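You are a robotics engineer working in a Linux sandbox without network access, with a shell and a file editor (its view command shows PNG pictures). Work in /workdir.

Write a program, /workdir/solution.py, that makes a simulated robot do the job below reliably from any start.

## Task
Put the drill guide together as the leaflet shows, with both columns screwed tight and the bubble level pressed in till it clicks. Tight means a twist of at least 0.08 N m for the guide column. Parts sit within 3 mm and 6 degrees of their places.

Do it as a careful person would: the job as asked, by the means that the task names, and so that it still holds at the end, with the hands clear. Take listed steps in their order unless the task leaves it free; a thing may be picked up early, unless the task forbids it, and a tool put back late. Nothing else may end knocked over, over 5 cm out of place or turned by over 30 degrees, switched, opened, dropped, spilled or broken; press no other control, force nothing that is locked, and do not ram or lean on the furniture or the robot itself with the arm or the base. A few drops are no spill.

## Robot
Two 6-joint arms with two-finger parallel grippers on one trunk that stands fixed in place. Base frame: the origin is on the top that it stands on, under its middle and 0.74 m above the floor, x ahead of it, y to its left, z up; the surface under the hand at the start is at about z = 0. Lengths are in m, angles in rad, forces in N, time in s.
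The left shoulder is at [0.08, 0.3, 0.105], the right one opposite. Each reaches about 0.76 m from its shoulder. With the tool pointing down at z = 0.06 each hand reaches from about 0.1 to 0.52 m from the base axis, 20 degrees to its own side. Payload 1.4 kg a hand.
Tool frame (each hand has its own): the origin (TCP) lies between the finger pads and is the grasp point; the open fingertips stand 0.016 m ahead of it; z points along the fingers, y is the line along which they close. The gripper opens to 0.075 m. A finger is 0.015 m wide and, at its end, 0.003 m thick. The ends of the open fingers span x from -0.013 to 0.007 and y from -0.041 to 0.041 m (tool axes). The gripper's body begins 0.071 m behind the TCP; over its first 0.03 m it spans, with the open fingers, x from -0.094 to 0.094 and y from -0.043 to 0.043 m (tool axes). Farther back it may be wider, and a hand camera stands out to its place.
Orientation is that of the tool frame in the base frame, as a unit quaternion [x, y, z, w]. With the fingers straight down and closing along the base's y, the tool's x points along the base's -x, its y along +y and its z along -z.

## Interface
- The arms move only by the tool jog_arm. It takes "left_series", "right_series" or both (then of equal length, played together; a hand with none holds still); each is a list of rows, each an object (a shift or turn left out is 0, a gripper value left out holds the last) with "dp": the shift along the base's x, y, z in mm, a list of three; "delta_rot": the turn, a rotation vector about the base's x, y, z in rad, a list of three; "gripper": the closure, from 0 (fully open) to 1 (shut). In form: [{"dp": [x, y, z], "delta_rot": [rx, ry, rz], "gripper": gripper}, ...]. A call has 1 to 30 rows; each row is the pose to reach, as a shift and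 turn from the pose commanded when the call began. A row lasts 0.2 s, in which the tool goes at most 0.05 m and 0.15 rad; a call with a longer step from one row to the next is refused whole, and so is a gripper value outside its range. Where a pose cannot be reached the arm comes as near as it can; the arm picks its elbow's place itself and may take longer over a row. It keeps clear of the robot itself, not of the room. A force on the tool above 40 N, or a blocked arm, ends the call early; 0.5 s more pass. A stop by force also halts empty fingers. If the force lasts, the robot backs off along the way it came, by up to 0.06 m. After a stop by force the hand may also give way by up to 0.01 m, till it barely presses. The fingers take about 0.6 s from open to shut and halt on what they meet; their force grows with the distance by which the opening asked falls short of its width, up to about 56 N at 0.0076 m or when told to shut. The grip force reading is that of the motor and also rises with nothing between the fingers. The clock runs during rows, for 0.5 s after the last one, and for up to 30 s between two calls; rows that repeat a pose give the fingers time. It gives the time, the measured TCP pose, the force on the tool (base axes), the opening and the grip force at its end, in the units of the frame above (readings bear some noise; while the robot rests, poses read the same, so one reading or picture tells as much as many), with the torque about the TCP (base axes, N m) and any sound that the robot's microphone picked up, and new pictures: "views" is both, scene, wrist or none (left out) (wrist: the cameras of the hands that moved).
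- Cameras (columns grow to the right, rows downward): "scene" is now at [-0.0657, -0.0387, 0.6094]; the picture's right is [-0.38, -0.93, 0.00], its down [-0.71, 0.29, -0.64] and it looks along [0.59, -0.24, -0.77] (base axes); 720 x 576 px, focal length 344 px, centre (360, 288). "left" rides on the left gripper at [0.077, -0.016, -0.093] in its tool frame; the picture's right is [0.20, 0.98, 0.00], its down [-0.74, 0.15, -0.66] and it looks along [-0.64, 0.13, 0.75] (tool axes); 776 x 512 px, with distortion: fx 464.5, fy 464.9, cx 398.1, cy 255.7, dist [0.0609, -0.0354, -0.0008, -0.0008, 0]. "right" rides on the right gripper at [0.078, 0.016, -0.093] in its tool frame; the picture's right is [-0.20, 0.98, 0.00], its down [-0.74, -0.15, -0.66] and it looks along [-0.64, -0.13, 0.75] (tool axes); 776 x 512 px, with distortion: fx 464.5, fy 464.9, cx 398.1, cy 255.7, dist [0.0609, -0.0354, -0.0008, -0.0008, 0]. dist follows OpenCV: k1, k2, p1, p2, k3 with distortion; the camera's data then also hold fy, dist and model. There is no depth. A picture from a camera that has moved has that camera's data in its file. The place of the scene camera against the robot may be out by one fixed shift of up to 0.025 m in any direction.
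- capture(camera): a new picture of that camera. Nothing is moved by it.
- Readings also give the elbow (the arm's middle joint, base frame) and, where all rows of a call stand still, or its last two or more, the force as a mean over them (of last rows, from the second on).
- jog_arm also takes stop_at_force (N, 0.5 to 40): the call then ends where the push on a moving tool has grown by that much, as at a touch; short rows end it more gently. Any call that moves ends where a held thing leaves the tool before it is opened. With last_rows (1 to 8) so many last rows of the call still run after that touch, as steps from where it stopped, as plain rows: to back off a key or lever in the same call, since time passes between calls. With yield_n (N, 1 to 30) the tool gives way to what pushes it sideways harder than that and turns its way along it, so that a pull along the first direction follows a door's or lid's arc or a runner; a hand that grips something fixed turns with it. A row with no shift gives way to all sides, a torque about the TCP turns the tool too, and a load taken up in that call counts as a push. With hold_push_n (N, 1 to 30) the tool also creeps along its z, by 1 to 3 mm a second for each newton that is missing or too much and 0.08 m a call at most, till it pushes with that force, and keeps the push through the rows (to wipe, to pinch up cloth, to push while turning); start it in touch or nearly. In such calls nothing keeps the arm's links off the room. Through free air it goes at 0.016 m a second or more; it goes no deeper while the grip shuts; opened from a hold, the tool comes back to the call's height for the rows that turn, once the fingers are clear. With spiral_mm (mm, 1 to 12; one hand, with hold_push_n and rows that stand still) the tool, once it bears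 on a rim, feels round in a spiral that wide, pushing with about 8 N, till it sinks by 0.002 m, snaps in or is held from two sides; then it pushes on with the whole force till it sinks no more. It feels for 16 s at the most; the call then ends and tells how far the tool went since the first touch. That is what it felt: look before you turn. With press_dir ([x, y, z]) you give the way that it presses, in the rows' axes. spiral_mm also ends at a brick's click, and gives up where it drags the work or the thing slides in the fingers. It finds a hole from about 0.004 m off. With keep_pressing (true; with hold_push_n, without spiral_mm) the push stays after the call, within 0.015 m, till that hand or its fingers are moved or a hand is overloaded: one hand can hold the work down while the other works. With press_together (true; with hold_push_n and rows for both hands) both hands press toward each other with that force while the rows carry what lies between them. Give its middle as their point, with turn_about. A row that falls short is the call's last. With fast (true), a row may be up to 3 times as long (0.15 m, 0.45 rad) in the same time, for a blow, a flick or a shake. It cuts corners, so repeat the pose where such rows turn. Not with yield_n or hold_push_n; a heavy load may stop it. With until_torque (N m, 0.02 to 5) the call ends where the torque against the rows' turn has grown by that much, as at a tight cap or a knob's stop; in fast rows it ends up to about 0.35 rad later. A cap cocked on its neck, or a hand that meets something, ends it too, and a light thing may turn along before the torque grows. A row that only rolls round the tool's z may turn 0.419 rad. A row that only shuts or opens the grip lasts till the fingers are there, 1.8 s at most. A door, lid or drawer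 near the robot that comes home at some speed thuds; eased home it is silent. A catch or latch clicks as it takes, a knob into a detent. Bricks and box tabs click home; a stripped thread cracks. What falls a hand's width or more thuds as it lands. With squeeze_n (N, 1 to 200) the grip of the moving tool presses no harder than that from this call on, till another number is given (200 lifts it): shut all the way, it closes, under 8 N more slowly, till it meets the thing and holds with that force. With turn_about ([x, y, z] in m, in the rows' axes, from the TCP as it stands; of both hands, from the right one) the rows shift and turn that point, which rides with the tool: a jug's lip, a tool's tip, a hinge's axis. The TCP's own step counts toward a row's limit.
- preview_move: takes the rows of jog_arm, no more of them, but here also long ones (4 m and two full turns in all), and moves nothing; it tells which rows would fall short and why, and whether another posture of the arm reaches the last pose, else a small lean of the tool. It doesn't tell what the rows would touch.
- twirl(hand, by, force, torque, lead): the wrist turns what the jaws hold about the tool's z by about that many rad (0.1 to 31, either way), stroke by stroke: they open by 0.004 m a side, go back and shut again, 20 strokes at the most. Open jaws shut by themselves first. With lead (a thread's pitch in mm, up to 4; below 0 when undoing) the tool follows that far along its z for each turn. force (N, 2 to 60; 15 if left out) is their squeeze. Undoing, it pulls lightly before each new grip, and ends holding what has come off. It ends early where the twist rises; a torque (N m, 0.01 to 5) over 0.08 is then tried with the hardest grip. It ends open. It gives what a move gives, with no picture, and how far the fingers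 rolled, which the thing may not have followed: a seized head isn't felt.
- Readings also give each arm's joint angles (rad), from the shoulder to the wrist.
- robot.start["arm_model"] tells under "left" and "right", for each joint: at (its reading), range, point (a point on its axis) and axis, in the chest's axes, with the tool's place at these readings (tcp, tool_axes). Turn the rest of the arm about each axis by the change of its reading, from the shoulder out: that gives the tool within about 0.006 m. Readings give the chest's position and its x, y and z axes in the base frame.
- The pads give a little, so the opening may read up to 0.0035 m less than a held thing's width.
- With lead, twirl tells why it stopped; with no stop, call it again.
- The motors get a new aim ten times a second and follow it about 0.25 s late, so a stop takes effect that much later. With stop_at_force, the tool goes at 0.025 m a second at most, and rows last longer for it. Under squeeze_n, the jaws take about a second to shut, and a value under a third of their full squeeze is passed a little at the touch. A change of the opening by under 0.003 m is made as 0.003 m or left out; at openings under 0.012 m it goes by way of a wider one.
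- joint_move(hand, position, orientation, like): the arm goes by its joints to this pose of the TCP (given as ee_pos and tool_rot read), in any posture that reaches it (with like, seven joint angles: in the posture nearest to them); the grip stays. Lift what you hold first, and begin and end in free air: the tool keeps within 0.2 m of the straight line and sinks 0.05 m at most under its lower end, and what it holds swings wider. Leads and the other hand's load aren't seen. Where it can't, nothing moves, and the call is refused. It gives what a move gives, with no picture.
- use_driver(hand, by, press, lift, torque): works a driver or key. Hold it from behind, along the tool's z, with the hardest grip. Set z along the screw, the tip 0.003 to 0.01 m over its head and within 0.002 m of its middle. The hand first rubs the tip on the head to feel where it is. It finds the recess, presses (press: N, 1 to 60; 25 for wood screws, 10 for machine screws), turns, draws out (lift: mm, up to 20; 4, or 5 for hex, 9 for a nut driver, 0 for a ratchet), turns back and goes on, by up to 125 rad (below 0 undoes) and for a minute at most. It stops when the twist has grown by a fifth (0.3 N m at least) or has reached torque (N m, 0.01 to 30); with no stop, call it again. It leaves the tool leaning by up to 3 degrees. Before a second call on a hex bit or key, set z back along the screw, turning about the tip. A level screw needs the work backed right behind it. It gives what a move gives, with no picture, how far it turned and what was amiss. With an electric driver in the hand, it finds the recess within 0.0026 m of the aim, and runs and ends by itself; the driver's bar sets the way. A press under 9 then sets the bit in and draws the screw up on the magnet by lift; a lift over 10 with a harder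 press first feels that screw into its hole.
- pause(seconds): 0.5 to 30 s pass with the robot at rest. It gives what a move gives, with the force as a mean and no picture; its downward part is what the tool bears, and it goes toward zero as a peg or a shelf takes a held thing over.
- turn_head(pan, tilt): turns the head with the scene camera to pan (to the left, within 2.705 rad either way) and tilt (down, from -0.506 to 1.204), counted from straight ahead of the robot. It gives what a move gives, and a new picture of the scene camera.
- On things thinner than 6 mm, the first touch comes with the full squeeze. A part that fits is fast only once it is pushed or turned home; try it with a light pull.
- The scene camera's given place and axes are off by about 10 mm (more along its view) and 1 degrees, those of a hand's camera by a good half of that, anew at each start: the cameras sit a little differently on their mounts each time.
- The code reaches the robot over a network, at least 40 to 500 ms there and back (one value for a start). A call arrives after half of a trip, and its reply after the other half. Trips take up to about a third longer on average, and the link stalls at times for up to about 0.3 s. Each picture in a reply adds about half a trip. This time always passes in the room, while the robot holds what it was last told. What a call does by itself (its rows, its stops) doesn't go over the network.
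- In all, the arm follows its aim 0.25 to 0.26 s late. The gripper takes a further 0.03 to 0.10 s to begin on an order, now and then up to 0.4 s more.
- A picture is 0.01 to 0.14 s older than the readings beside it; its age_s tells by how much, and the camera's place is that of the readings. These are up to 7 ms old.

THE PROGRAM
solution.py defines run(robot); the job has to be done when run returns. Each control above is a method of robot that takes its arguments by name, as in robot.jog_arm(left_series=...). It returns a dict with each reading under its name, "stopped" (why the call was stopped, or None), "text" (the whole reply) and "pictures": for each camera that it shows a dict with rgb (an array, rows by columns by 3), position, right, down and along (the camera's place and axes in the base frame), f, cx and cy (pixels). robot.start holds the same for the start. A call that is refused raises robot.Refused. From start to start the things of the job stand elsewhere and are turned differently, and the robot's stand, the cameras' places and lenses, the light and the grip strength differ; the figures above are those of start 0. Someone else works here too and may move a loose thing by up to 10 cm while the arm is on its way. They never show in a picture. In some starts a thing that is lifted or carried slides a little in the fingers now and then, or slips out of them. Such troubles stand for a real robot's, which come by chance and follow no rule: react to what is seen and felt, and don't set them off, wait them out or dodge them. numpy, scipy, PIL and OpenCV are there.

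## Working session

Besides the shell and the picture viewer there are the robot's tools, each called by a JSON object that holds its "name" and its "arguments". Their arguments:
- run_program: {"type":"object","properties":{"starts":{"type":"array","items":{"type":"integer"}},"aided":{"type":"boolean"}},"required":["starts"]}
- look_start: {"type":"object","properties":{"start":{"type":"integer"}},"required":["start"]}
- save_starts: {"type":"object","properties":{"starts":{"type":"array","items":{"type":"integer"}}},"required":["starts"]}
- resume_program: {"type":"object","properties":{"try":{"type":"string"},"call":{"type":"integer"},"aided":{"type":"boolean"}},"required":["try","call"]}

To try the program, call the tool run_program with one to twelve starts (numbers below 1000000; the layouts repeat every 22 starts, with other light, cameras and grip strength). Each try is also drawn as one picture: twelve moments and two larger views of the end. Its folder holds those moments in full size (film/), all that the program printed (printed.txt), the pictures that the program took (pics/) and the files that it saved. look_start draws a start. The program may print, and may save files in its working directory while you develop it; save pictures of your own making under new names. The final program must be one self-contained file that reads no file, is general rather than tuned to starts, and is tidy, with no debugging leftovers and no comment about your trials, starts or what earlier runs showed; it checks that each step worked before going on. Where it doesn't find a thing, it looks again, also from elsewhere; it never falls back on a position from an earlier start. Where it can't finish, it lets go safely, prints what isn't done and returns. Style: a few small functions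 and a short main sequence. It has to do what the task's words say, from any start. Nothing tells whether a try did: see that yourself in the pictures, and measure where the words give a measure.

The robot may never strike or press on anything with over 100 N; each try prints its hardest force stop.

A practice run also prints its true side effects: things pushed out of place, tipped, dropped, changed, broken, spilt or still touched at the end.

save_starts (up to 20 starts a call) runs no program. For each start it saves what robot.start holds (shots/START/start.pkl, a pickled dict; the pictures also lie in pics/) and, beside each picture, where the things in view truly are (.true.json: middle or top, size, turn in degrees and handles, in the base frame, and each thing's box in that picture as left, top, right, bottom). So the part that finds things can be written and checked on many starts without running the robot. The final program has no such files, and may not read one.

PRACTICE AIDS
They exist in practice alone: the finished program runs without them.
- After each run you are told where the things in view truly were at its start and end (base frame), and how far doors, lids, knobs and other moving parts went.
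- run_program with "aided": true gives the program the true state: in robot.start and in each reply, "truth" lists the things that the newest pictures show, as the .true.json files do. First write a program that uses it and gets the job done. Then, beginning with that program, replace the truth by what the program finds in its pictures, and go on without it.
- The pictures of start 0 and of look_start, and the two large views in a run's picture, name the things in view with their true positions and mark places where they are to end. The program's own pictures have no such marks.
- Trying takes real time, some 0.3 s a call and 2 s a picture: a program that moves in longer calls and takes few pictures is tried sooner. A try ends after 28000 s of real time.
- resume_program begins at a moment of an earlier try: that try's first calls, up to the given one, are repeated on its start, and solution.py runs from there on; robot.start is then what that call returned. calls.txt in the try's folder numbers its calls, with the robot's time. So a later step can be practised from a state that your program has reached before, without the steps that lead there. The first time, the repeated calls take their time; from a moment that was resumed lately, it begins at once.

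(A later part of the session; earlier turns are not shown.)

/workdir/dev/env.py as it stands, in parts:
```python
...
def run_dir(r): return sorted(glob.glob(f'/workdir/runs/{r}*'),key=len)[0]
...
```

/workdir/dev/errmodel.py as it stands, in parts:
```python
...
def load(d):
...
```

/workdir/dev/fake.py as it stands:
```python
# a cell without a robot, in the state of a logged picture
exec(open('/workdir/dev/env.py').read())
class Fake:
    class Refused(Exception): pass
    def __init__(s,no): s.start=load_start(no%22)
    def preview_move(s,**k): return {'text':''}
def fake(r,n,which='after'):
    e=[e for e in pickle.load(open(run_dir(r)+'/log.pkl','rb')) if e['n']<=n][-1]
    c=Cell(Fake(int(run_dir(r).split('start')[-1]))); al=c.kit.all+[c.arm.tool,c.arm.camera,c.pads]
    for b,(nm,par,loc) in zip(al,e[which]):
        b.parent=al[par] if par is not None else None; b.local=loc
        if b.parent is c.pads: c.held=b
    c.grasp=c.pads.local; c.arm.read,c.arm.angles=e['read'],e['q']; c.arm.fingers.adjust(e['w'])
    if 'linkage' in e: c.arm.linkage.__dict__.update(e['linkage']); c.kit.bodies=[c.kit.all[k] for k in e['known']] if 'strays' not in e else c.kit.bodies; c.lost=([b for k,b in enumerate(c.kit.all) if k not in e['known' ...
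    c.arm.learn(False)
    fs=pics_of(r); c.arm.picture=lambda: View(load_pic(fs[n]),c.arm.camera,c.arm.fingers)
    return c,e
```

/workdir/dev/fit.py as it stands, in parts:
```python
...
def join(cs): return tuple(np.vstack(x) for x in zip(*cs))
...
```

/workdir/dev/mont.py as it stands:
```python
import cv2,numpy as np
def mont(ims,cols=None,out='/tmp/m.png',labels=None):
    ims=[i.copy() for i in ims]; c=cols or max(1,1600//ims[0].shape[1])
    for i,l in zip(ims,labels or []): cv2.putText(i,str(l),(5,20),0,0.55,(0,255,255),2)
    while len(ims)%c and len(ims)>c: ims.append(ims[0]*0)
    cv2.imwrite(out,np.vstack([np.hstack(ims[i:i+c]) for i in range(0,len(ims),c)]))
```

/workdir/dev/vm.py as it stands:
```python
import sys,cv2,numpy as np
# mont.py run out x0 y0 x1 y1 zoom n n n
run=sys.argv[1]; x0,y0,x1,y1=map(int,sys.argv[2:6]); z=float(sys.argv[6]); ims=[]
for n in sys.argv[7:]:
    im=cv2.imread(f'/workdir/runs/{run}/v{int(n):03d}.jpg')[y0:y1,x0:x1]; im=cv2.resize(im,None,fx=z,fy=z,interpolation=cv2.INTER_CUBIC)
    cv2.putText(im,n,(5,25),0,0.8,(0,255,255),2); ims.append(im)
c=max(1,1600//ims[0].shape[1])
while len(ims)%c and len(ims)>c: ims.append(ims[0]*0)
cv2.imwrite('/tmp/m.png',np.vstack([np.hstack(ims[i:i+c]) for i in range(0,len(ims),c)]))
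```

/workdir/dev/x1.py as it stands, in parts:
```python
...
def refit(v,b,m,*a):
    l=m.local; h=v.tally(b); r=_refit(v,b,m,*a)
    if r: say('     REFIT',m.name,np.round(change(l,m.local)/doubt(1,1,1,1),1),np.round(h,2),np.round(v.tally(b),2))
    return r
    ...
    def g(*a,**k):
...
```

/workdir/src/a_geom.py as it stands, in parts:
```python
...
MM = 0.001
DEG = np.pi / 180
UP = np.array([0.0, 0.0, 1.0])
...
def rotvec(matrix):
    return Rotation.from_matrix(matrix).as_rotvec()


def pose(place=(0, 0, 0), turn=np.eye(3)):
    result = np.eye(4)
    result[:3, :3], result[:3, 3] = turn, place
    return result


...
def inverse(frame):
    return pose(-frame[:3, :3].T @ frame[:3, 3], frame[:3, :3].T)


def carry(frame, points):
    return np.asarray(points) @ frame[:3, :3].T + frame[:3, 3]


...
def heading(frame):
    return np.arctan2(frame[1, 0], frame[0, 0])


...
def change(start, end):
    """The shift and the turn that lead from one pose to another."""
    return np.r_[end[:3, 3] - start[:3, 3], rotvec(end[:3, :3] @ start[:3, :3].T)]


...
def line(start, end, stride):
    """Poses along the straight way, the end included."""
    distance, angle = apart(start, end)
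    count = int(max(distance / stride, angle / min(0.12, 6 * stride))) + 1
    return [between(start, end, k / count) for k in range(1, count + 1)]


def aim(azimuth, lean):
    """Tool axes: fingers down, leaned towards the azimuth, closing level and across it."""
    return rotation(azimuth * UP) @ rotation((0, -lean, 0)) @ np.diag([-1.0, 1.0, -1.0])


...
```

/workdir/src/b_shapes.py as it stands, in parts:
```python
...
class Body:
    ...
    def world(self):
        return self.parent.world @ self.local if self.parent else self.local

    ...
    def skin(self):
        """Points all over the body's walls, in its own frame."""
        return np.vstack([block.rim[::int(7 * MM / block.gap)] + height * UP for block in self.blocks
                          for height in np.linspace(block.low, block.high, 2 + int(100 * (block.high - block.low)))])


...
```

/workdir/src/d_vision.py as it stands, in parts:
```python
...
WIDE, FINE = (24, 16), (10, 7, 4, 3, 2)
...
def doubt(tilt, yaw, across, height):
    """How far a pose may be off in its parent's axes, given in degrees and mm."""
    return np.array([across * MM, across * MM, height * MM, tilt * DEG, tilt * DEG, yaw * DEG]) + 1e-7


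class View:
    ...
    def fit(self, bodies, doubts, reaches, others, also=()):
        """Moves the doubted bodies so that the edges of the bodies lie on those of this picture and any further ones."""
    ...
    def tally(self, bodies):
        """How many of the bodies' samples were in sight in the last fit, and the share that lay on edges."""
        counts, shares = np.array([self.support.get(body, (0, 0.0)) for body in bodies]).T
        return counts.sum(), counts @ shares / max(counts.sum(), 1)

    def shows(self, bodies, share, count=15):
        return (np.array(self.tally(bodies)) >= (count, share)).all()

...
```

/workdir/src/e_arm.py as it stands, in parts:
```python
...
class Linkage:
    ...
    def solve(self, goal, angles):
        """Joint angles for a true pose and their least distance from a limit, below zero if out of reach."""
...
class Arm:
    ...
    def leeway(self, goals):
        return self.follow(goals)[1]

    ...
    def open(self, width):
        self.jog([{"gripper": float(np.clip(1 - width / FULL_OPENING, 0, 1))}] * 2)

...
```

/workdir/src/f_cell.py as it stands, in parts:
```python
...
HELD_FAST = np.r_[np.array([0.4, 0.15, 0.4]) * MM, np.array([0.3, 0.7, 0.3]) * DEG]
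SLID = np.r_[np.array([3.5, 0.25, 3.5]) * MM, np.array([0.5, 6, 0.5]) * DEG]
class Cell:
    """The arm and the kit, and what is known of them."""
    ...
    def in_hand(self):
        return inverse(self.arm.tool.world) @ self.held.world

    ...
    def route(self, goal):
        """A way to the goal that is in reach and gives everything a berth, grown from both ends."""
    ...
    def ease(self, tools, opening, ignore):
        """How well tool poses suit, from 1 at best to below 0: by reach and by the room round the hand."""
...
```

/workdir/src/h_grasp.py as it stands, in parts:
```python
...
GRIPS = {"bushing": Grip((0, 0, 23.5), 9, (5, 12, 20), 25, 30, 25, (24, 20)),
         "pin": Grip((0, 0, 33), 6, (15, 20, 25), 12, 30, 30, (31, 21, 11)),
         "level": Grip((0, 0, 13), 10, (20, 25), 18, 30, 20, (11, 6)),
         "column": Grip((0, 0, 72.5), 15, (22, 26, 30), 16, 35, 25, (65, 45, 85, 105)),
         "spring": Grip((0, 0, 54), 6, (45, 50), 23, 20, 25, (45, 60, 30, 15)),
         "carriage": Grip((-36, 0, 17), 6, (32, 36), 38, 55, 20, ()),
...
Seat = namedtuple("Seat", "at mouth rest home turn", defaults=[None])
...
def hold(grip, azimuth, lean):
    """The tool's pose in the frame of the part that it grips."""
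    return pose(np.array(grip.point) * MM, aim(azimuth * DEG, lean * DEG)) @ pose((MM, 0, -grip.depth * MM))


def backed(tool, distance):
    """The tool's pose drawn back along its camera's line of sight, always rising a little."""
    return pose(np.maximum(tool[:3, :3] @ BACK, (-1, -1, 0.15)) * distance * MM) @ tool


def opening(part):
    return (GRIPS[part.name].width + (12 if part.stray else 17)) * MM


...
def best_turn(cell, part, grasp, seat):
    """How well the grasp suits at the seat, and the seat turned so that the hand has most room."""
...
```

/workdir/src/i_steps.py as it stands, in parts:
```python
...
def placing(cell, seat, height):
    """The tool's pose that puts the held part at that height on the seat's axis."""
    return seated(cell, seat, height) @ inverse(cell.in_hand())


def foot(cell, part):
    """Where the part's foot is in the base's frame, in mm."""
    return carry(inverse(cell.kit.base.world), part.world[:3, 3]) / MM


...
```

View /tmp/m.png

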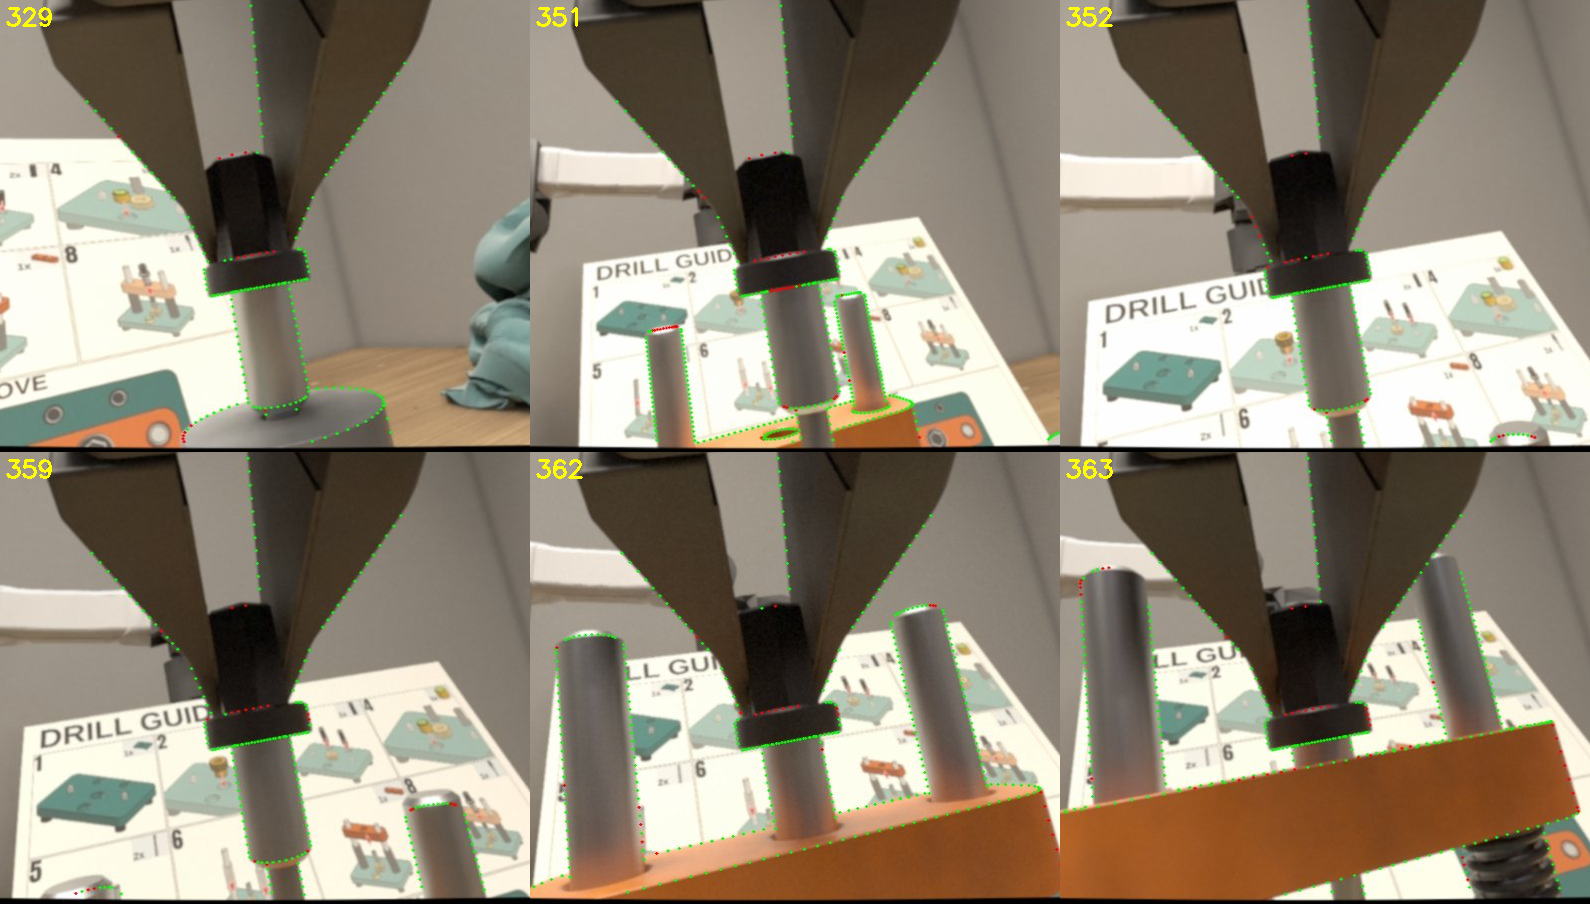

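```bash
cd /workdir && python dev/vm.py 024_start2 130 0 660 512 1 177 178 179 209 210 211; sed -n '815,830p' runs/024_start2/trace.txt | cut -c1-200
```

```text
  [549] t674 n4 dp[0 0 0] dr[0. 0. 0.] g1.00 squeeze_n=35 -> [175.2 -83.7  97. ] F[-1.1 -0.4 -0.1] M[ 0.03  0.   -0.01] w15.4 gf34.9
  pic209 pick tcp[179.1 -70.3  97.8] off[ 3.9 13.4  0.8] fix[-0.1 -0.2  0.2] boar87/0.76 base35/0.86 colu74/0.84 spri25/0.88
      column [-225.3   34.9    0. ] r[ 0.1 -0.1  0.2] e column [180. -76.  87.] y0.0 t0 | e column [ 453. -111.  117.] y-16.0 t0
  [551] t675 n4 dp[ 0.1  0.2 25. ] dr[-0.  0. -0.]  -> [175.4 -83.8 121.3] F[-0.2 -1.3 -3.3] M[ 0.04 -0.03  0.05] w15.4 gf35.7
== carry_over column [-48   0]
== lift column
  [552] t677 n5 dp[ 0.2  0.3 40. ] dr[-0.  0. -0.]  -> [174.4 -85.  161.9] F[-0.1 -1.2 -3. ] M[0.   0.02 0.  ] w15.4 gf34.6
  pic210 lift tcp[179.7 -70.8 161.2] off[ 5.3 14.2 -0.7] fix[ 1.8  1.3 -1.4] boar64/0.88 base60/0.82 colu72/0.93
     held [-225.3   33.1   63.4] t 1  e column [179. -79. 133.] y1.0 t0 | e column [ 453. -111.  117.] y-16.0 t0
      yaw 0.98 -10.0
   route [array([ 353., -115.,  157.])] cpu 0.1
  [554] t680 n9 dp[177.1 -32.6  -3.8] dr[  1.3  -0.8 -10.2]  -> [ 352.1 -117.4  158.6] F[-2.4 -0.7 -2.9] M[-0.03 -0.03 -0.01] w15.4 gf35.6
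     REFIT pads [ 2.7  0.   5.6 -0.  -0.   0. ] [72.    0.81] [73.   0.9]
  pic211 lift tcp[ 350.4 -114.2  160.3] off[-1.7  3.2  1.7] fix[-3.5  0.1  2.3] boar36/0.94 base69/0.99 bush67/0.99 pin52/0.94 colu164/0.98 stan116/1.00 spin98/0.43 colu73/0.90
     held [-50.5  -0.5  56.3] t 0 SLID e column [ 355. -112.  130.] y-9.0 t1 | e column [ 453. -111.  117.] y-16.0 t0
== insert column [-48   0]
```

View /tmp/m.png

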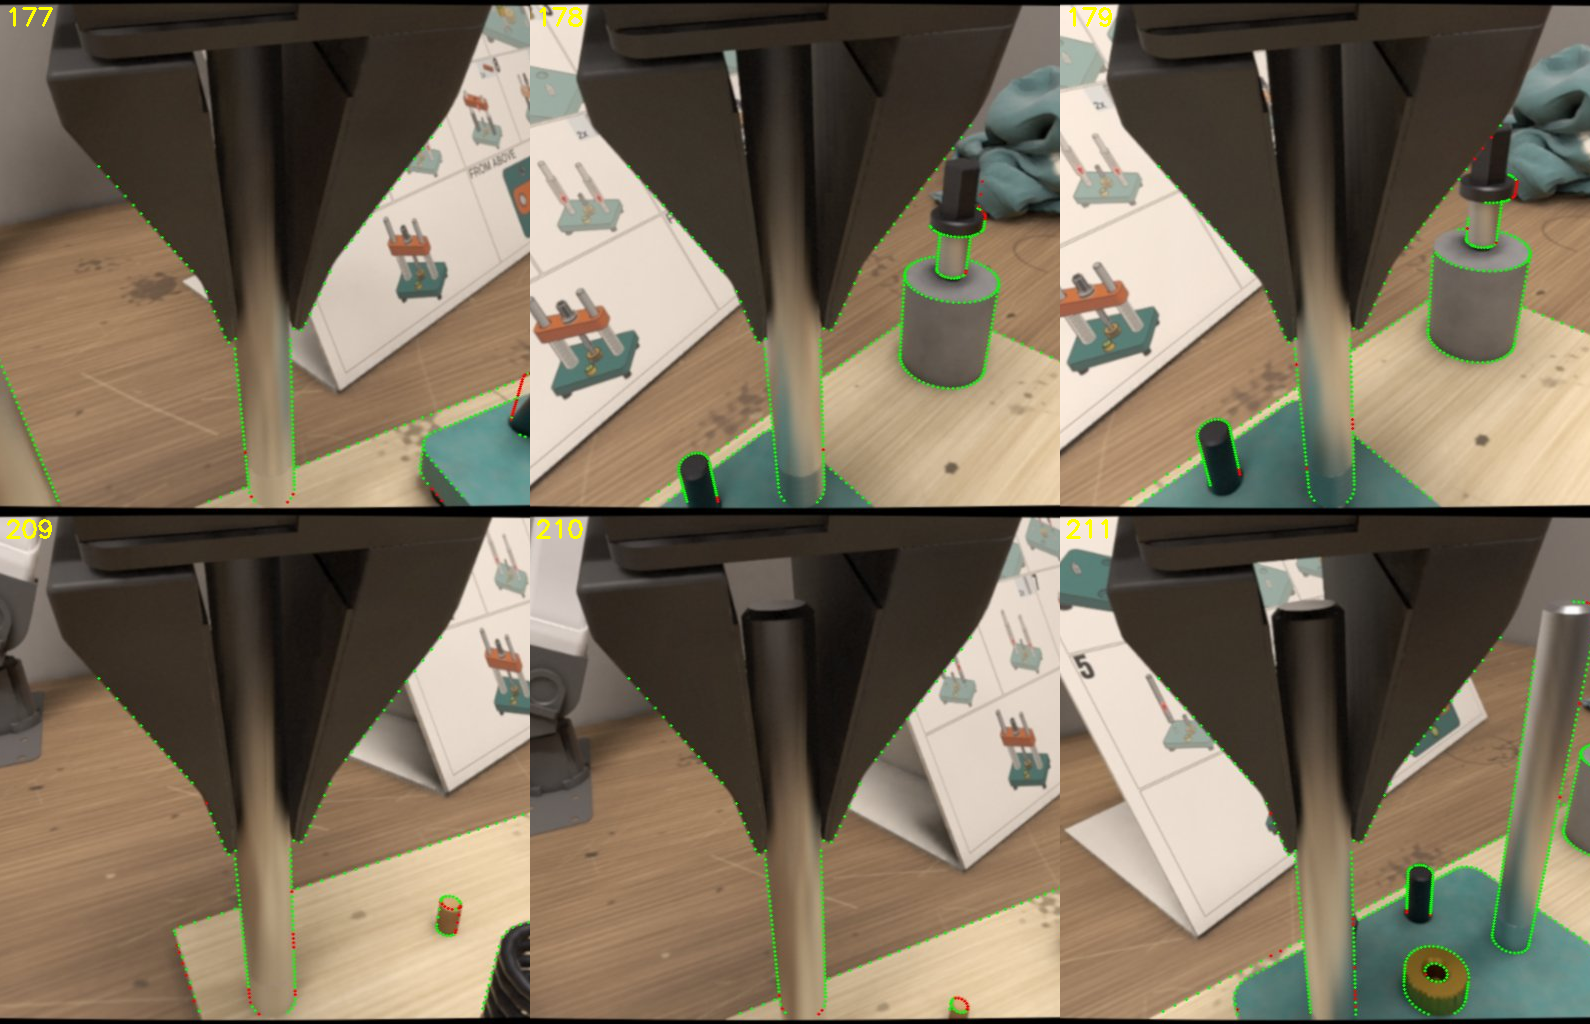

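```bash
cd /workdir && cat > /tmp/r1.py <<'EOF'
exec(open('/workdir/dev/fake.py').read())
c,e=fake('024_start1',332); a=c.arm; part=c.held; seat=Seat((0,0),124,33,33)
seat=best_turn(c,part,inverse(c.in_hand()),seat)[1]
goal=backed(placing(c,seat,seat.mouth-40),110)
print('limits',np.round(a.linkage.limits.T/DEG))
def show(s,t,q):
    for p in line(s,t,0.025):
        q,m=a.linkage.solve(p,q); print(np.round(p[:3,3]*1000),np.round(q/DEG),round(m,2))
    return q
print(np.round(a.angles/DEG)); q,m=a.linkage.solve(goal,a.angles); print('goal',np.round(q/DEG),m)
w=c.route(goal); q=a.angles; s=a.tool.world
for t in w: q=show(s,t,q); s=t; print()
EOF
python /tmp/r1.py
```

```text
limits [[-148.  -88.    2.  -88.    2. -118.]
 [ 173.  118.  175.   88.  178.  118.]]
[  0.  18.  66.  49.  42. -35.]
goal [ -9.  13.  78.  93.  27. -97.] -0.08633964501831581
[ 510. -207.  260.] [ -1.  14.  74.  46.  43. -35.] 0.71
[ 500. -221.  249.] [ -3.  10.  80.  43.  43. -36.] 0.71
[ 490. -235.  237.] [ -5.   7.  86.  41.  43. -36.] 0.72
[ 480. -249.  226.] [ -7.   5.  92.  38.  43. -37.] 0.72
[ 470. -263.  215.] [ -9.   2.  97.  36.  43. -38.] 0.72

[ 457. -256.  216.] [ -9.   3.  95.  43.  39. -45.] 0.64
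[ 443. -249.  218.] [-10.   4.  92.  51.  35. -53.] 0.57
[ 430. -243.  219.] [-10.   5.  89.  60.  31. -63.] 0.48
[ 416. -236.  221.] [-10.   8.  85.  71.  29. -74.] 0.3
[ 403. -229.  223.] [-10.  10.  82.  82.  28. -85.] 0.1
[ 389. -222.  224.] [ -9.  13.  78.  93.  27. -97.] -0.09
```

```bash
cd /workdir && cat > /tmp/r2.py <<'EOF'
exec(open('/workdir/dev/fake.py').read())
for n in (323,324,325,351,352,358,359,360,361,362,363,364,365,366,370,371):
    c,e=fake('024_start1',n); T=e['truth']; B=inverse(c.kit.base.world)
    print(n,'tool',np.round(carry(B,c.arm.tool.world[:3,3])*1000,1),np.round(rotvec(B[:3,:3]@c.arm.tool.world[:3,:3]@aim(85*DEG,62*DEG).T)/DEG,1),'base',np.round(c.kit.base.world[:3,3]*1000,1),'carr',np.round(c.kit.parts['carriage'][0].local[:3,3]*1000,1),'|',' '.join(f"{t['name'].split()[-1][:4]}{np.round(np.array(t['centre'])*1000).astype(int)}t{t['tilt']}" for t in T if t['name'].split()[-1] in('base','carriage','spindle','column')))
EOF
python /tmp/r2.py
```

```text
323 tool [-39.2   0.5 122.7] [-21.   23.8 -82.7] base [ 401.8 -113.    12. ] carr [-21.3   0.   33.7] | base[ 401 -116   33]t0 carr[ 401 -116  125]t1 spin[607 -77  79]t0 colu[ 353 -119  117]t0 colu[ 449 -112  117]t0
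324 tool [-57.8  -3.3 126.3] [-21.3  22.5 -83.6] base [ 402.1 -113.    12. ] carr [  0.    0.1 100.4] | base[ 401 -116   33]t0 carr[ 401 -116  124]t0 spin[607 -77  79]t0 colu[ 353 -119  117]t0 colu[ 449 -112  117]t0
325 tool [-81.6  -3.1 133.3] [-21.2  22.6 -83.4] base [ 402.4 -113.1   12. ] carr [  0.    0.2 100.7] | base[ 401 -116   33]t0 carr[ 401 -116  124]t0 spin[607 -77  79]t0 colu[ 353 -119  117]t0 colu[ 449 -112  117]t0
351 tool [ -18.9 -107.9  210.8] [-1.4 -0.4 -5.6] base [ 402.1 -113.7   12. ] carr [  0.    0.2 100.7] | base[ 401 -116   33]t0 carr[ 401 -116  124]t0 spin[ 387 -224  172]t1 colu[ 353 -119  117]t0 colu[ 449 -112  117]t0
352 tool [ -1.3  -2.1 253.8] [-1.1  0.1 -5.2] base [ 402.1 -113.7   12. ] carr [  0.    0.2 100.7] | base[ 401 -116   33]t0 carr[ 401 -116  124]t0 spin[ 397 -119  213]t1 colu[ 353 -119  117]t0 colu[ 449 -112  117]t0
358 tool [ -0.9  -2.2 238.4] [-0.9  0.1 -4.9] base [ 402.4 -113.4   12. ] carr [  0.    0.2 100.7] | base[ 401 -116   33]t0 carr[ 401 -116  124]t0 spin[ 401 -117  196]t1 colu[ 353 -119  117]t0 colu[ 449 -112  117]t0
359 tool [ -0.1  -0.6 229.6] [-0.8 -0.1 -4.8] base [ 402.5 -113.5   12. ] carr [  0.    0.2 100.7] | base[ 401 -116   33]t0 carr[ 401 -116  124]t0 spin[ 401 -115  188]t1 colu[ 353 -119  117]t0 colu[ 449 -112  117]t0
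360 tool [  0.5   1.7 208.1] [-0.3  0.6 -4.9] base [ 402.3 -113.8   12. ] carr [  0.    0.2 100.7] | base[ 401 -116   33]t0 carr[ 401 -116  124]t0 spin[ 400 -115  169]t1 colu[ 353 -119  117]t0 colu[ 449 -112  117]t0
361 tool [ -0.7  -0.8 186.4] [-1.2  0.5 -5. ] base [ 402.3 -113.9   12. ] carr [  0.    0.2 100.7] | base[ 401 -116   33]t0 carr[ 401 -116  124]t0 spin[ 399 -118  149]t1 colu[ 353 -119  117]t0 colu[ 449 -112  117]t0
362 tool [  0.1  -0.5 169.4] [-0.7 -0.8 -4.5] base [ 402.3 -113.9   12. ] carr [  0.    0.2 100.7] | base[ 401 -116   33]t0 carr[ 401 -116  124]t0 spin[ 401 -117  132]t2 colu[ 353 -119  117]t0 colu[ 449 -112  117]t0
363 tool [  0.3  -0.4 151.9] [ 0.6 -0.6 -4.9] base [ 402.3 -113.9   12. ] carr [  0.    0.2 100.7] | base[ 401 -116   33]t0 carr[ 401 -116  124]t0 spin[ 401 -116  115]t2 colu[ 353 -119  117]t0 colu[ 449 -112  117]t0
364 tool [  0.5   0.  151.2] [ 0.6 -0.4 -5. ] base [ 402.3 -113.9   12. ] carr [  0.    0.2 100.7] | base[ 401 -116   33]t0 carr[ 401 -116  124]t0 spin[ 401 -116  114]t2 colu[ 353 -119  117]t0 colu[ 449 -112  117]t0
365 tool [  0.6  -0.2 166.9] [-0.6 -0.1 -4.1] base [ 402.3 -113.9   12. ] carr [  0.    0.2 100.7] | base[ 401 -116   33]t0 carr[ 401 -116  124]t0 spin[ 401 -117  129]t1 colu[ 353 -119  117]t0 colu[ 449 -112  117]t0
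366 tool [  0.6  -0.3 156.7] [-0.3 -0.1 -4.5] base [ 402.3 -113.9   12. ] carr [  0.    0.2 100.7] | base[ 401 -116   33]t0 carr[ 401 -116  124]t0 spin[ 401 -117  119]t1 colu[ 353 -119  117]t0 colu[ 449 -112  117]t0
370 tool [  0.5  -0.4 155.6] [-0.3 -0.2 -4.6] base [ 402.3 -114.    12. ] carr [  0.    0.2 100.7] | base[ 401 -116   33]t0 carr[ 401 -116  124]t0 spin[ 401 -117  118]t2 colu[ 353 -119  117]t0 colu[ 449 -112  117]t0
371 tool [  0.5  -0.7 155.6] [-0.4 -0.1 -4.7] base [ 402.3 -114.    12. ] carr [  0.    0.2 100.7] | base[ 401 -116   33]t0 carr[ 401 -116  124]t0 spin[ 401 -117  118]t2 colu[ 353 -119  117]t0 colu[ 449 -112  117]t0
```

```bash
cd /workdir && cat > /tmp/r3.py <<'EOF'
exec(open('/workdir/dev/fake.py').read())
for r in ('024_start1','024_start2','024_start11','024_start13','024_start20','024_start7'):
    L=pickle.load(open(run_dir(r)+'/log.pkl','rb')); n=[e['n'] for e in L if e['after'][11][1]==len(e['after'])-1][0]-5
    c,e=fake(r,n); p=c.kit.parts['spindle'][0]; g=GRIPS['spindle']; print(r,n,np.round(p.world[:3,3]*1000),round(heading(p.world)/DEG))
    for lean in (50,55,58,62):
        out=[]
        for az in (20,30,40,50,60,70,80,90,100):
            tool=p.world@hold(g,az,lean); way=[backed(tool,45),backed(tool,22),tool,pose(g.lift*MM*UP)@tool]
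            out.append(f"{az}:{c.ease(way,opening(p),[p]):.2f}/{c.arm.leeway(way):.2f}")
        print('  ',lean,' '.join(out),'seat',np.round(best_turn(c,p,hold(g,0,lean),Seat((0,0),124,33,33))[0],2))
EOF
python /tmp/r3.py
```

```text
Traceback (most recent call last):
  File "/tmp/r3.py", line 3, in <module>
    L=pickle.load(open(run_dir(r)+'/log.pkl','rb')); n=[e['n'] for e in L if e['after'][11][1]==len(e['after'])-1][0]-5
                                                       ~~~~~~~~~~~~~~~~~~~~~~~~~~~~~~~~~~~~~~~~~~~~~~~~~~~~~~~~~~~^^^
IndexError: list index out of range
```

```bash
cd /workdir && sed -i "s/e\['after'\]\[11\]\[1\]/e['after'][12][1]/" /tmp/r3.py && python /tmp/r3.py
```

```text
024_start1 325 [608. -80.  16.] -3
   50 20:-2.50/0.83 30:-1.22/0.82 40:0.77/0.77 50:1.00/0.61 60:-9.00/-1.00 70:-9.00/-1.00 80:-9.00/-1.00 90:-9.00/-1.00 100:-9.00/-1.00 seat 0.45
   55 20:-2.91/1.04 30:-1.24/1.04 40:0.76/0.99 50:1.00/0.89 60:1.00/0.68 70:-9.00/-1.00 80:-9.00/-1.00 90:-9.00/-1.00 100:-9.00/-1.00 seat 0.66
   58 20:-2.60/1.15 30:-1.28/1.15 40:0.77/1.11 50:1.00/1.00 60:1.00/0.83 70:1.00/0.42 80:-9.00/-1.00 90:-9.00/-1.00 100:-9.00/-1.00 seat 0.72
   62 20:-2.69/1.28 30:-0.95/1.28 40:0.98/1.17 50:1.00/0.96 60:1.00/0.78 70:1.00/0.63 80:-9.00/-1.00 90:-9.00/-1.00 100:-9.00/-1.00 seat 0.82
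024_start2 307 [605. -85.  16.] -3
   50 20:-2.30/0.77 30:-1.18/0.75 40:0.73/0.65 50:1.00/0.36 60:-9.00/-1.00 70:-9.00/-1.00 80:-9.00/-1.00 90:-9.00/-1.00 100:-9.00/-1.00 seat 0.65
   55 20:-2.71/0.99 30:-1.18/0.98 40:0.73/0.92 50:1.00/0.79 60:1.00/0.47 70:-9.00/-1.00 80:-9.00/-1.00 90:-9.00/-1.00 100:-9.00/-1.00 seat 0.7
   58 20:-2.38/1.11 30:-1.18/1.10 40:0.74/1.04 50:1.00/0.93 60:1.00/0.70 70:-9.00/-1.00 80:-9.00/-1.00 90:-9.00/-1.00 100:-9.00/-1.00 seat 0.75
   62 20:-2.70/1.26 30:-0.93/1.25 40:0.93/1.11 50:1.00/0.91 60:1.00/0.74 70:1.00/0.48 80:-9.00/-1.00 90:-9.00/-1.00 100:-9.00/-1.00 seat 0.84
024_start11 205 [598. -45.  16.] 4
   50 20:-2.34/0.72 30:-1.17/0.70 40:0.74/0.60 50:-9.00/-1.00 60:-9.00/-1.00 70:-9.00/-1.00 80:-9.00/-1.00 90:-9.00/-1.00 100:-9.00/-1.00 seat 0.64
   55 20:-2.73/0.99 30:-1.17/0.97 40:0.74/0.90 50:1.00/0.75 60:1.00/0.36 70:-9.00/-1.00 80:-9.00/-1.00 90:-9.00/-1.00 100:-9.00/-1.00 seat 0.69
   58 20:-2.42/1.11 30:-1.18/1.09 40:0.75/1.03 50:1.00/0.90 60:1.00/0.65 70:-9.00/-1.00 80:-9.00/-1.00 90:-9.00/-1.00 100:-9.00/-1.00 seat 0.73
   62 20:-2.67/1.25 30:-0.93/1.23 40:0.93/1.15 50:1.00/0.95 60:1.00/0.77 70:1.00/0.39 80:-9.00/-1.00 90:-9.00/-1.00 100:-9.00/-1.00 seat 0.82
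024_start13 206 [610. -75.  15.] 81
   50 20:-9.00/-1.00 30:-9.00/-1.00 40:-9.00/-1.00 50:-9.00/-1.00 60:-9.00/-1.00 70:-9.00/-1.00 80:-9.00/-1.00 90:-9.00/-1.00 100:-9.00/-1.00 seat 0.81
   55 20:-9.00/-1.00 30:-9.00/-1.00 40:-9.00/-1.00 50:-9.00/-1.00 60:-9.00/-1.00 70:-9.00/-1.00 80:-9.00/-1.00 90:-9.00/-1.00 100:-9.00/-1.00 seat 0.87
   58 20:-9.00/-1.00 30:-9.00/-1.00 40:-9.00/-1.00 50:-9.00/-1.00 60:-9.00/-1.00 70:-9.00/-1.00 80:-9.00/-1.00 90:-9.00/-1.00 100:-9.00/-1.00 seat 0.92
   62 20:-9.00/-1.00 30:-9.00/-1.00 40:-9.00/-1.00 50:-9.00/-1.00 60:-9.00/-1.00 70:-9.00/-1.00 80:-9.00/-1.00 90:-9.00/-1.00 100:-9.00/-1.00 seat 0.98
024_start20 333 [609. -57.  16.] -1
   50 20:-2.30/0.69 30:-1.28/0.69 40:0.65/0.62 50:1.00/0.36 60:-9.00/-1.00 70:-9.00/-1.00 80:-9.00/-1.00 90:-9.00/-1.00 100:-9.00/-1.00 seat 0.63
   55 20:-2.73/0.96 30:-1.28/0.96 40:0.64/0.91 50:1.00/0.79 60:1.00/0.52 70:-9.00/-1.00 80:-9.00/-1.00 90:-9.00/-1.00 100:-9.00/-1.00 seat 0.68
   58 20:-2.33/1.08 30:-1.22/1.09 40:0.65/1.04 50:1.00/0.93 60:1.00/0.73 70:-9.00/-1.00 80:-9.00/-1.00 90:-9.00/-1.00 100:-9.00/-1.00 seat 0.78
   62 20:-2.68/1.22 30:-0.94/1.23 40:0.84/1.19 50:1.00/0.99 60:1.00/0.81 70:1.00/0.60 80:-9.00/-1.00 90:-9.00/-1.00 100:-9.00/-1.00 seat 0.92
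024_start7 230 [607. -56.  16.] 0
   50 20:-2.30/0.65 30:-1.20/0.64 40:0.72/0.52 50:-9.00/-1.00 60:-9.00/-1.00 70:-9.00/-1.00 80:-9.00/-1.00 90:-9.00/-1.00 100:-9.00/-1.00 seat 0.64
   55 20:-2.71/0.94 30:-1.20/0.93 40:0.72/0.85 50:1.00/0.70 60:-9.00/-1.00 70:-9.00/-1.00 80:-9.00/-1.00 90:-9.00/-1.00 100:-9.00/-1.00 seat 0.69
   58 20:-2.36/1.06 30:-1.17/1.05 40:0.73/0.99 50:1.00/0.86 60:1.00/0.60 70:-9.00/-1.00 80:-9.00/-1.00 90:-9.00/-1.00 100:-9.00/-1.00 seat 0.74
   62 20:-2.66/1.21 30:-0.92/1.20 40:0.91/1.14 50:1.00/0.96 60:1.00/0.78 70:1.00/0.27 80:-9.00/-1.00 90:-9.00/-1.00 100:-9.00/-1.00 seat 0.83
```

```bash
cd /workdir && cat > /tmp/patch.py <<'EOF'
def watch(self, view, wide):
    self.pads.local = self.grasp
    view.fit([self.held], {self.pads: HELD_FAST}, FINE, self.kit.bodies)
    if wide:
        old=view.tally([self.held]); l=self.pads.local
        spare = carry(self.held.world, self.held.skin())[:, 2].max() - self.pads.world[2, 3]
        drops = np.outer(np.arange(0, min(spare, 0.03), 6 * MM), -self.arm.tool.world[2, :3])
        if view.refit([self.held], self.pads, SLID, drops, self.kit.bodies, 20):
            print('      refit',e['n'],self.held.name,np.round(old,2),np.round(view.tally([self.held]),2),np.round(change(l,self.pads.local)/doubt(1,1,1,1),1))
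            self.grasp = self.pads.local
Cell.watch=watch
EOF
python dev/rw.py 024 | grep -E 'refit|slid \[[0-9]'
```

```text
      refit 40 pin [39.    0.62] [50.    0.92] [ 1.  -0.3  9.8  0.7 -2.9 -0.1]
      refit 48 pin [51.    0.65] [53.    0.85] [-0.4  0.   0.8 -0.2  4.2  0.1]
      refit 53 pin [52.   0.6] [41.    0.78] [ 1.1 -0.2  5.6  0.1 -3.7 -0. ]
      refit 59 pin [59.    0.59] [48.    0.73] [ 1.  -0.1  5.4 -0.1 -3.1  0. ]
start1 pin pics 26-98 err med [  2.4   3.  -18.8] max [ 4.   6.  21.2] dtilt max 9.0 slid [40, 48, 53, 59] share 0.51
      refit 105 pin [41.    0.54] [60.    0.95] [ 4.4  0.1 10.1 -0.5  7.8  0.2]
start1 pin pics 105-111 err med [0.  0.3 0.7] max [1.  1.4 1.2] dtilt max 4.0 slid [105] share 0.73
      refit 146 pin [40.    0.18] [43.    0.98] [ 2.  -0.1 -2.1  0.5  6.1 -0.2]
      refit 157 pin [44.    0.32] [43.    0.74] [ 1.1  0.  -1.4  0.1  3.7 -0. ]
      refit 163 pin [27.    0.78] [27.  1.] [-2.3  0.1 -1.6  0.1  4.7 -0. ]
start1 pin pics 118-170 err med [ 0.3  0.3 -0.1] max [2.  4.3 7.3] dtilt max 17.0 slid [146, 157, 163] share 0.19
      refit 24 pin [39.    0.82] [40.    0.95] [-1.9 -0.2  2.2  0.3  2.  -0.1]
start13 pin pics 24-28 err med [ 1.3  1.7 -1.2] max [1.4 2.1 1.4] dtilt max 2.0 slid [24] share 0.78
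      refit 36 pin [37.    0.81] [37.    0.97] [-1.1 -0.1  1.3  0.2  1.1 -0.1]
start13 pin pics 35-39 err med [ 0.5  1.  -0.4] max [1.1 1.3 0.8] dtilt max 1.0 slid [36] share 0.73
      refit 54 bushing [74.    0.66] [74.    0.78] [-1.7 -0.2  4.  -0.   4.8  0. ]
      refit 65 bushing [75.    0.25] [62.    0.68] [ 4.8  0.2 -6.6 -0.   2.   0.1]
      refit 134 bushing [62.    0.42] [62.    0.66] [ 1.5  0.  -2.5 -0.  -1.1  0. ]
      refit 135 bushing [62.   0.6] [62.    0.74] [-3.5 -0.   4.5  0.   1.6 -0. ]
      refit 136 bushing [62.    0.16] [68.    0.78] [ 2.3 -0.1  3.2  0.   3.  -0.1]
      refit 141 bushing [68.    0.53] [68.    0.65] [-0.7 -0.   0.5  0.1 -1.3 -0.2]
      refit 143 bushing [65.    0.51] [68.    0.74] [ 0.3  0.   0.3 -0.   2.1  0. ]
start15 bushing pics 54-143 err med [-0.6 -1.1 -0.9] max [2.9 5.3 4.7] dtilt max 5.0 slid [54, 65, 134, 135, 136, 141, 143] share 0.29
      refit 161 pin [42.   0.9] [43.  1.] [-2.4 -0.1  2.7  0.1  2.6 -0. ]
      refit 167 pin [43.    0.77] [55.    0.84] [ 2.5 -0.2  8.6 -0.2 -2.8  0. ]
      refit 170 pin [55.    0.67] [56.    0.89] [-0.6  0.   0.9 -0.   5.8  0. ]
start15 pin pics 161-178 err med [  1.1   2.5 -10.9] max [ 1.8  3.4 11.6] dtilt max 5.0 slid [161, 167, 170] share 0.59
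      refit 34 pin [39.    0.87] [38.  1.] [-1.6 -0.1  1.6  0.2  2.  -0.1]
start16 pin pics 34-38 err med [ 0.7  2.1 -0.8] max [1.3 2.2 1.8] dtilt max 3.0 slid [34] share 0.7
      refit 211 column [72.    0.81] [73.   0.9] [ 2.7  0.   5.6 -0.  -0.   0. ]
start2 column pics 210-223 err med [-0.1  0.7 14.4] max [ 0.4  1.4 17.5] dtilt max 1.0 slid [211] share 0.86
      refit 30 pin [41.    0.66] [54.    0.91] [ 0.8 -0.1  8.5 -0.1  4.3  0. ]
      refit 39 pin [53.    0.58] [44.    0.98] [-2.3 -0.2 -5.1  0.  -1.5 -0. ]
      refit 59 pin [43.    0.05] [44.  1.] [ 1.5 -0.2 -2.6  0.3  9.3 -0.2]
start20 pin pics 23-99 err med [ 1.2  2.  -2.4] max [3. 7. 7.] dtilt max 11.0 slid [30, 39, 59] share 0.03
      refit 147 pin [41.    0.17] [41.    0.78] [ 2.6 -0.3 -7.6  0.7 13.3 -0.4]
      refit 155 pin [40.    0.72] [39.    0.92] [-1.3  0.2 -0.9 -0.1  7.   0.1]
      refit 160 pin [39.    0.77] [38.    0.95] [-0.5  0.1 -0.5 -0.1  4.5  0.1]
start20 pin pics 106-168 err med [ 1.3  1.3 -1.2] max [3.5 8.6 7.5] dtilt max 21.0 slid [147, 155, 160] share 0.0
      refit 175 pin [39.    0.79] [40.  1.] [-3.  -0.1  3.   0.2  3.4 -0.1]
start20 pin pics 175-180 err med [ 1.5  3.2 -1.6] max [1.9 3.4 1.9] dtilt max 4.0 slid [175] share 0.72
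      refit 342 spindle [109.     0.67] [120.     0.77] [ 0.9  0.1 -1.7  0.2 -4.8 -0.4]
      refit 343 spindle [119.     0.74] [118.     0.85] [-0.1  0.   0.2  0.1 -0.1 -0.1]
      refit 348 spindle [118.     0.75] [119.     0.86] [ 0.  -0.   0.   0.  -0.4 -0. ]
start20 spindle pics 338-361 err med [0.  0.  1.8] max [0.  0.  9.4] dtilt max 3.0 slid [342, 343, 348] share 0.68
```

```bash
cd /workdir && cat > /tmp/patch.py <<'EOF'
SLID = np.r_[np.array([0.6, 0.25, 0.6]) * MM, np.array([0.5, 6, 0.5]) * DEG]
def watch(self, view, wide):
    self.pads.local = self.grasp
    view.fit([self.held], {self.pads: HELD_FAST}, FINE, self.kit.bodies)
    if wide and not view.shows([self.held],0.72) and (e['tag']!='insert' or foot(self,self.held)[2]>42):
        old=view.tally([self.held]); l=self.pads.local
        spare = carry(self.held.world, self.held.skin())[:, 2].max() - self.pads.world[2, 3]
        drops = np.outer(np.arange(-6*MM, min(spare, 0.025), 2 * MM), -self.arm.tool.world[2, :3])
        r=view.refit([self.held], self.pads, SLID, drops, self.kit.bodies, 20)
        print('      refit',r,e['n'],self.held.name,np.round(old,2),np.round(view.tally([self.held]),2),np.round(change(l,self.pads.local)/doubt(1,1,1,1),1))
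        if r: self.grasp = self.pads.local
Cell.watch=watch
EOF
python dev/rw.py 024 | grep -E 'refit|slid \[[0-9]'
```

```text
      refit True 70 pin [39.    0.69] [47.    0.98] [ 1.7 -0.3  7.   0.4 -5.7 -0.1]
start1 pin pics 26-98 err med [0.4 0.3 0.5] max [2.  2.5 6.6] dtilt max 8.0 slid [70] share 0.44
      refit True 105 pin [41.    0.54] [56.    0.75] [ 2.9  0.   7.6 -0.2  4.7  0.1]
start1 pin pics 105-111 err med [0.4 1.1 3.9] max [1.4 2.2 4.3] dtilt max 2.0 slid [105] share 0.75
      refit False 177 level [50.    0.46] [50.    0.46] [0. 0. 0. 0. 0. 0.]
      refit False 178 level [52.    0.63] [52.    0.63] [0. 0. 0. 0. 0. 0.]
      refit False 54 level [52.    0.52] [52.    0.52] [0. 0. 0. 0. 0. 0.]
      refit False 55 level [52.    0.63] [52.    0.63] [0. 0. 0. 0. 0. 0.]
      refit False 10 bushing [65.    0.66] [65.    0.66] [0. 0. 0. 0. 0. 0.]
      refit False 46 level [48.    0.42] [48.    0.42] [0. 0. 0. 0. 0. 0.]
      refit False 32 bushing [62.    0.39] [62.    0.39] [0. 0. 0. 0. 0. 0.]
      refit False 33 bushing [62.    0.48] [62.    0.48] [0. 0. 0. 0. 0. 0.]
      refit False 34 bushing [62.    0.45] [62.    0.45] [0. 0. 0. 0. 0. 0.]
      refit False 35 bushing [62.    0.48] [62.    0.48] [0. 0. 0. 0. 0. 0.]
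      refit False 36 bushing [62.    0.47] [62.    0.47] [0. 0. 0. 0. 0. 0.]
      refit False 37 bushing [62.    0.47] [62.    0.47] [0. 0. 0. 0. 0. 0.]
      refit False 38 bushing [62.    0.47] [62.    0.47] [0. 0. 0. 0. 0. 0.]
      refit False 39 bushing [62.    0.48] [62.    0.48] [0. 0. 0. 0. 0. 0.]
      refit False 40 bushing [62.   0.5] [62.   0.5] [0. 0. 0. 0. 0. 0.]
      refit True 54 bushing [74.    0.66] [60.    0.78] [ 0.7  0.  -1.6 -0.1 -2.7  0.1]
      refit False 55 bushing [60.   0.6] [60.   0.6] [0. 0. 0. 0. 0. 0.]
      refit False 65 bushing [62.    0.42] [62.    0.42] [0. 0. 0. 0. 0. 0.]
      refit True 135 bushing [61.    0.34] [62.    0.74] [ 0.3  0.   0.3 -0.  10.5  0.1]
      refit False 136 bushing [62.    0.16] [62.    0.16] [0. 0. 0. 0. 0. 0.]
      refit False 137 bushing [62.    0.16] [62.    0.16] [0. 0. 0. 0. 0. 0.]
      refit False 138 bushing [62.    0.18] [62.    0.18] [0. 0. 0. 0. 0. 0.]
      refit False 139 bushing [62.    0.18] [62.    0.18] [0. 0. 0. 0. 0. 0.]
      refit False 140 bushing [62.    0.16] [62.    0.16] [0. 0. 0. 0. 0. 0.]
      refit False 141 bushing [62.    0.16] [62.    0.16] [0. 0. 0. 0. 0. 0.]
      refit False 142 bushing [63.    0.16] [63.    0.16] [0. 0. 0. 0. 0. 0.]
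      refit False 143 bushing [62.    0.16] [62.    0.16] [0. 0. 0. 0. 0. 0.]
start15 bushing pics 54-143 err med [0.6 2.2 0.7] max [1.9 3.5 4.3] dtilt max 11.0 slid [54, 135] share 0.16
      refit False 167 pin [42.    0.69] [42.    0.69] [0. 0. 0. 0. 0. 0.]
      refit False 202 level [53.    0.58] [53.    0.58] [0. 0. 0. 0. 0. 0.]
      refit False 203 level [53.   0.7] [53.   0.7] [0. 0. 0. 0. 0. 0.]
      refit True 45 level [50.    0.52] [51.    0.65] [ 0.6  0.1 -0.8  0.  -2.7 -0. ]
      refit False 46 level [50.    0.68] [50.    0.68] [0. 0. 0. 0. 0. 0.]
start16 level pics 45-53 err med [-0.6 -0.1  1.2] max [1.2 0.5 1.7] dtilt max 4.0 slid [45] share 0.61
      refit False 154 level [48.    0.35] [48.    0.35] [0. 0. 0. 0. 0. 0.]
      refit True 59 pin [41.    0.22] [44.  1.] [ 0.2 -0.3 -0.1  0.6 11.2 -0.3]
start20 pin pics 23-99 err med [ 0.8  1.  -1.9] max [2.3 4.6 3. ] dtilt max 14.0 slid [59] share 0.14
      refit False 187 level [48.    0.31] [48.    0.31] [0. 0. 0. 0. 0. 0.]
      refit False 339 spindle [109.     0.68] [109.     0.68] [0. 0. 0. 0. 0. 0.]
      refit False 342 spindle [109.     0.67] [109.     0.67] [0. 0. 0. 0. 0. 0.]
      refit False 80 level [50.    0.66] [50.    0.66] [0. 0. 0. 0. 0. 0.]
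```

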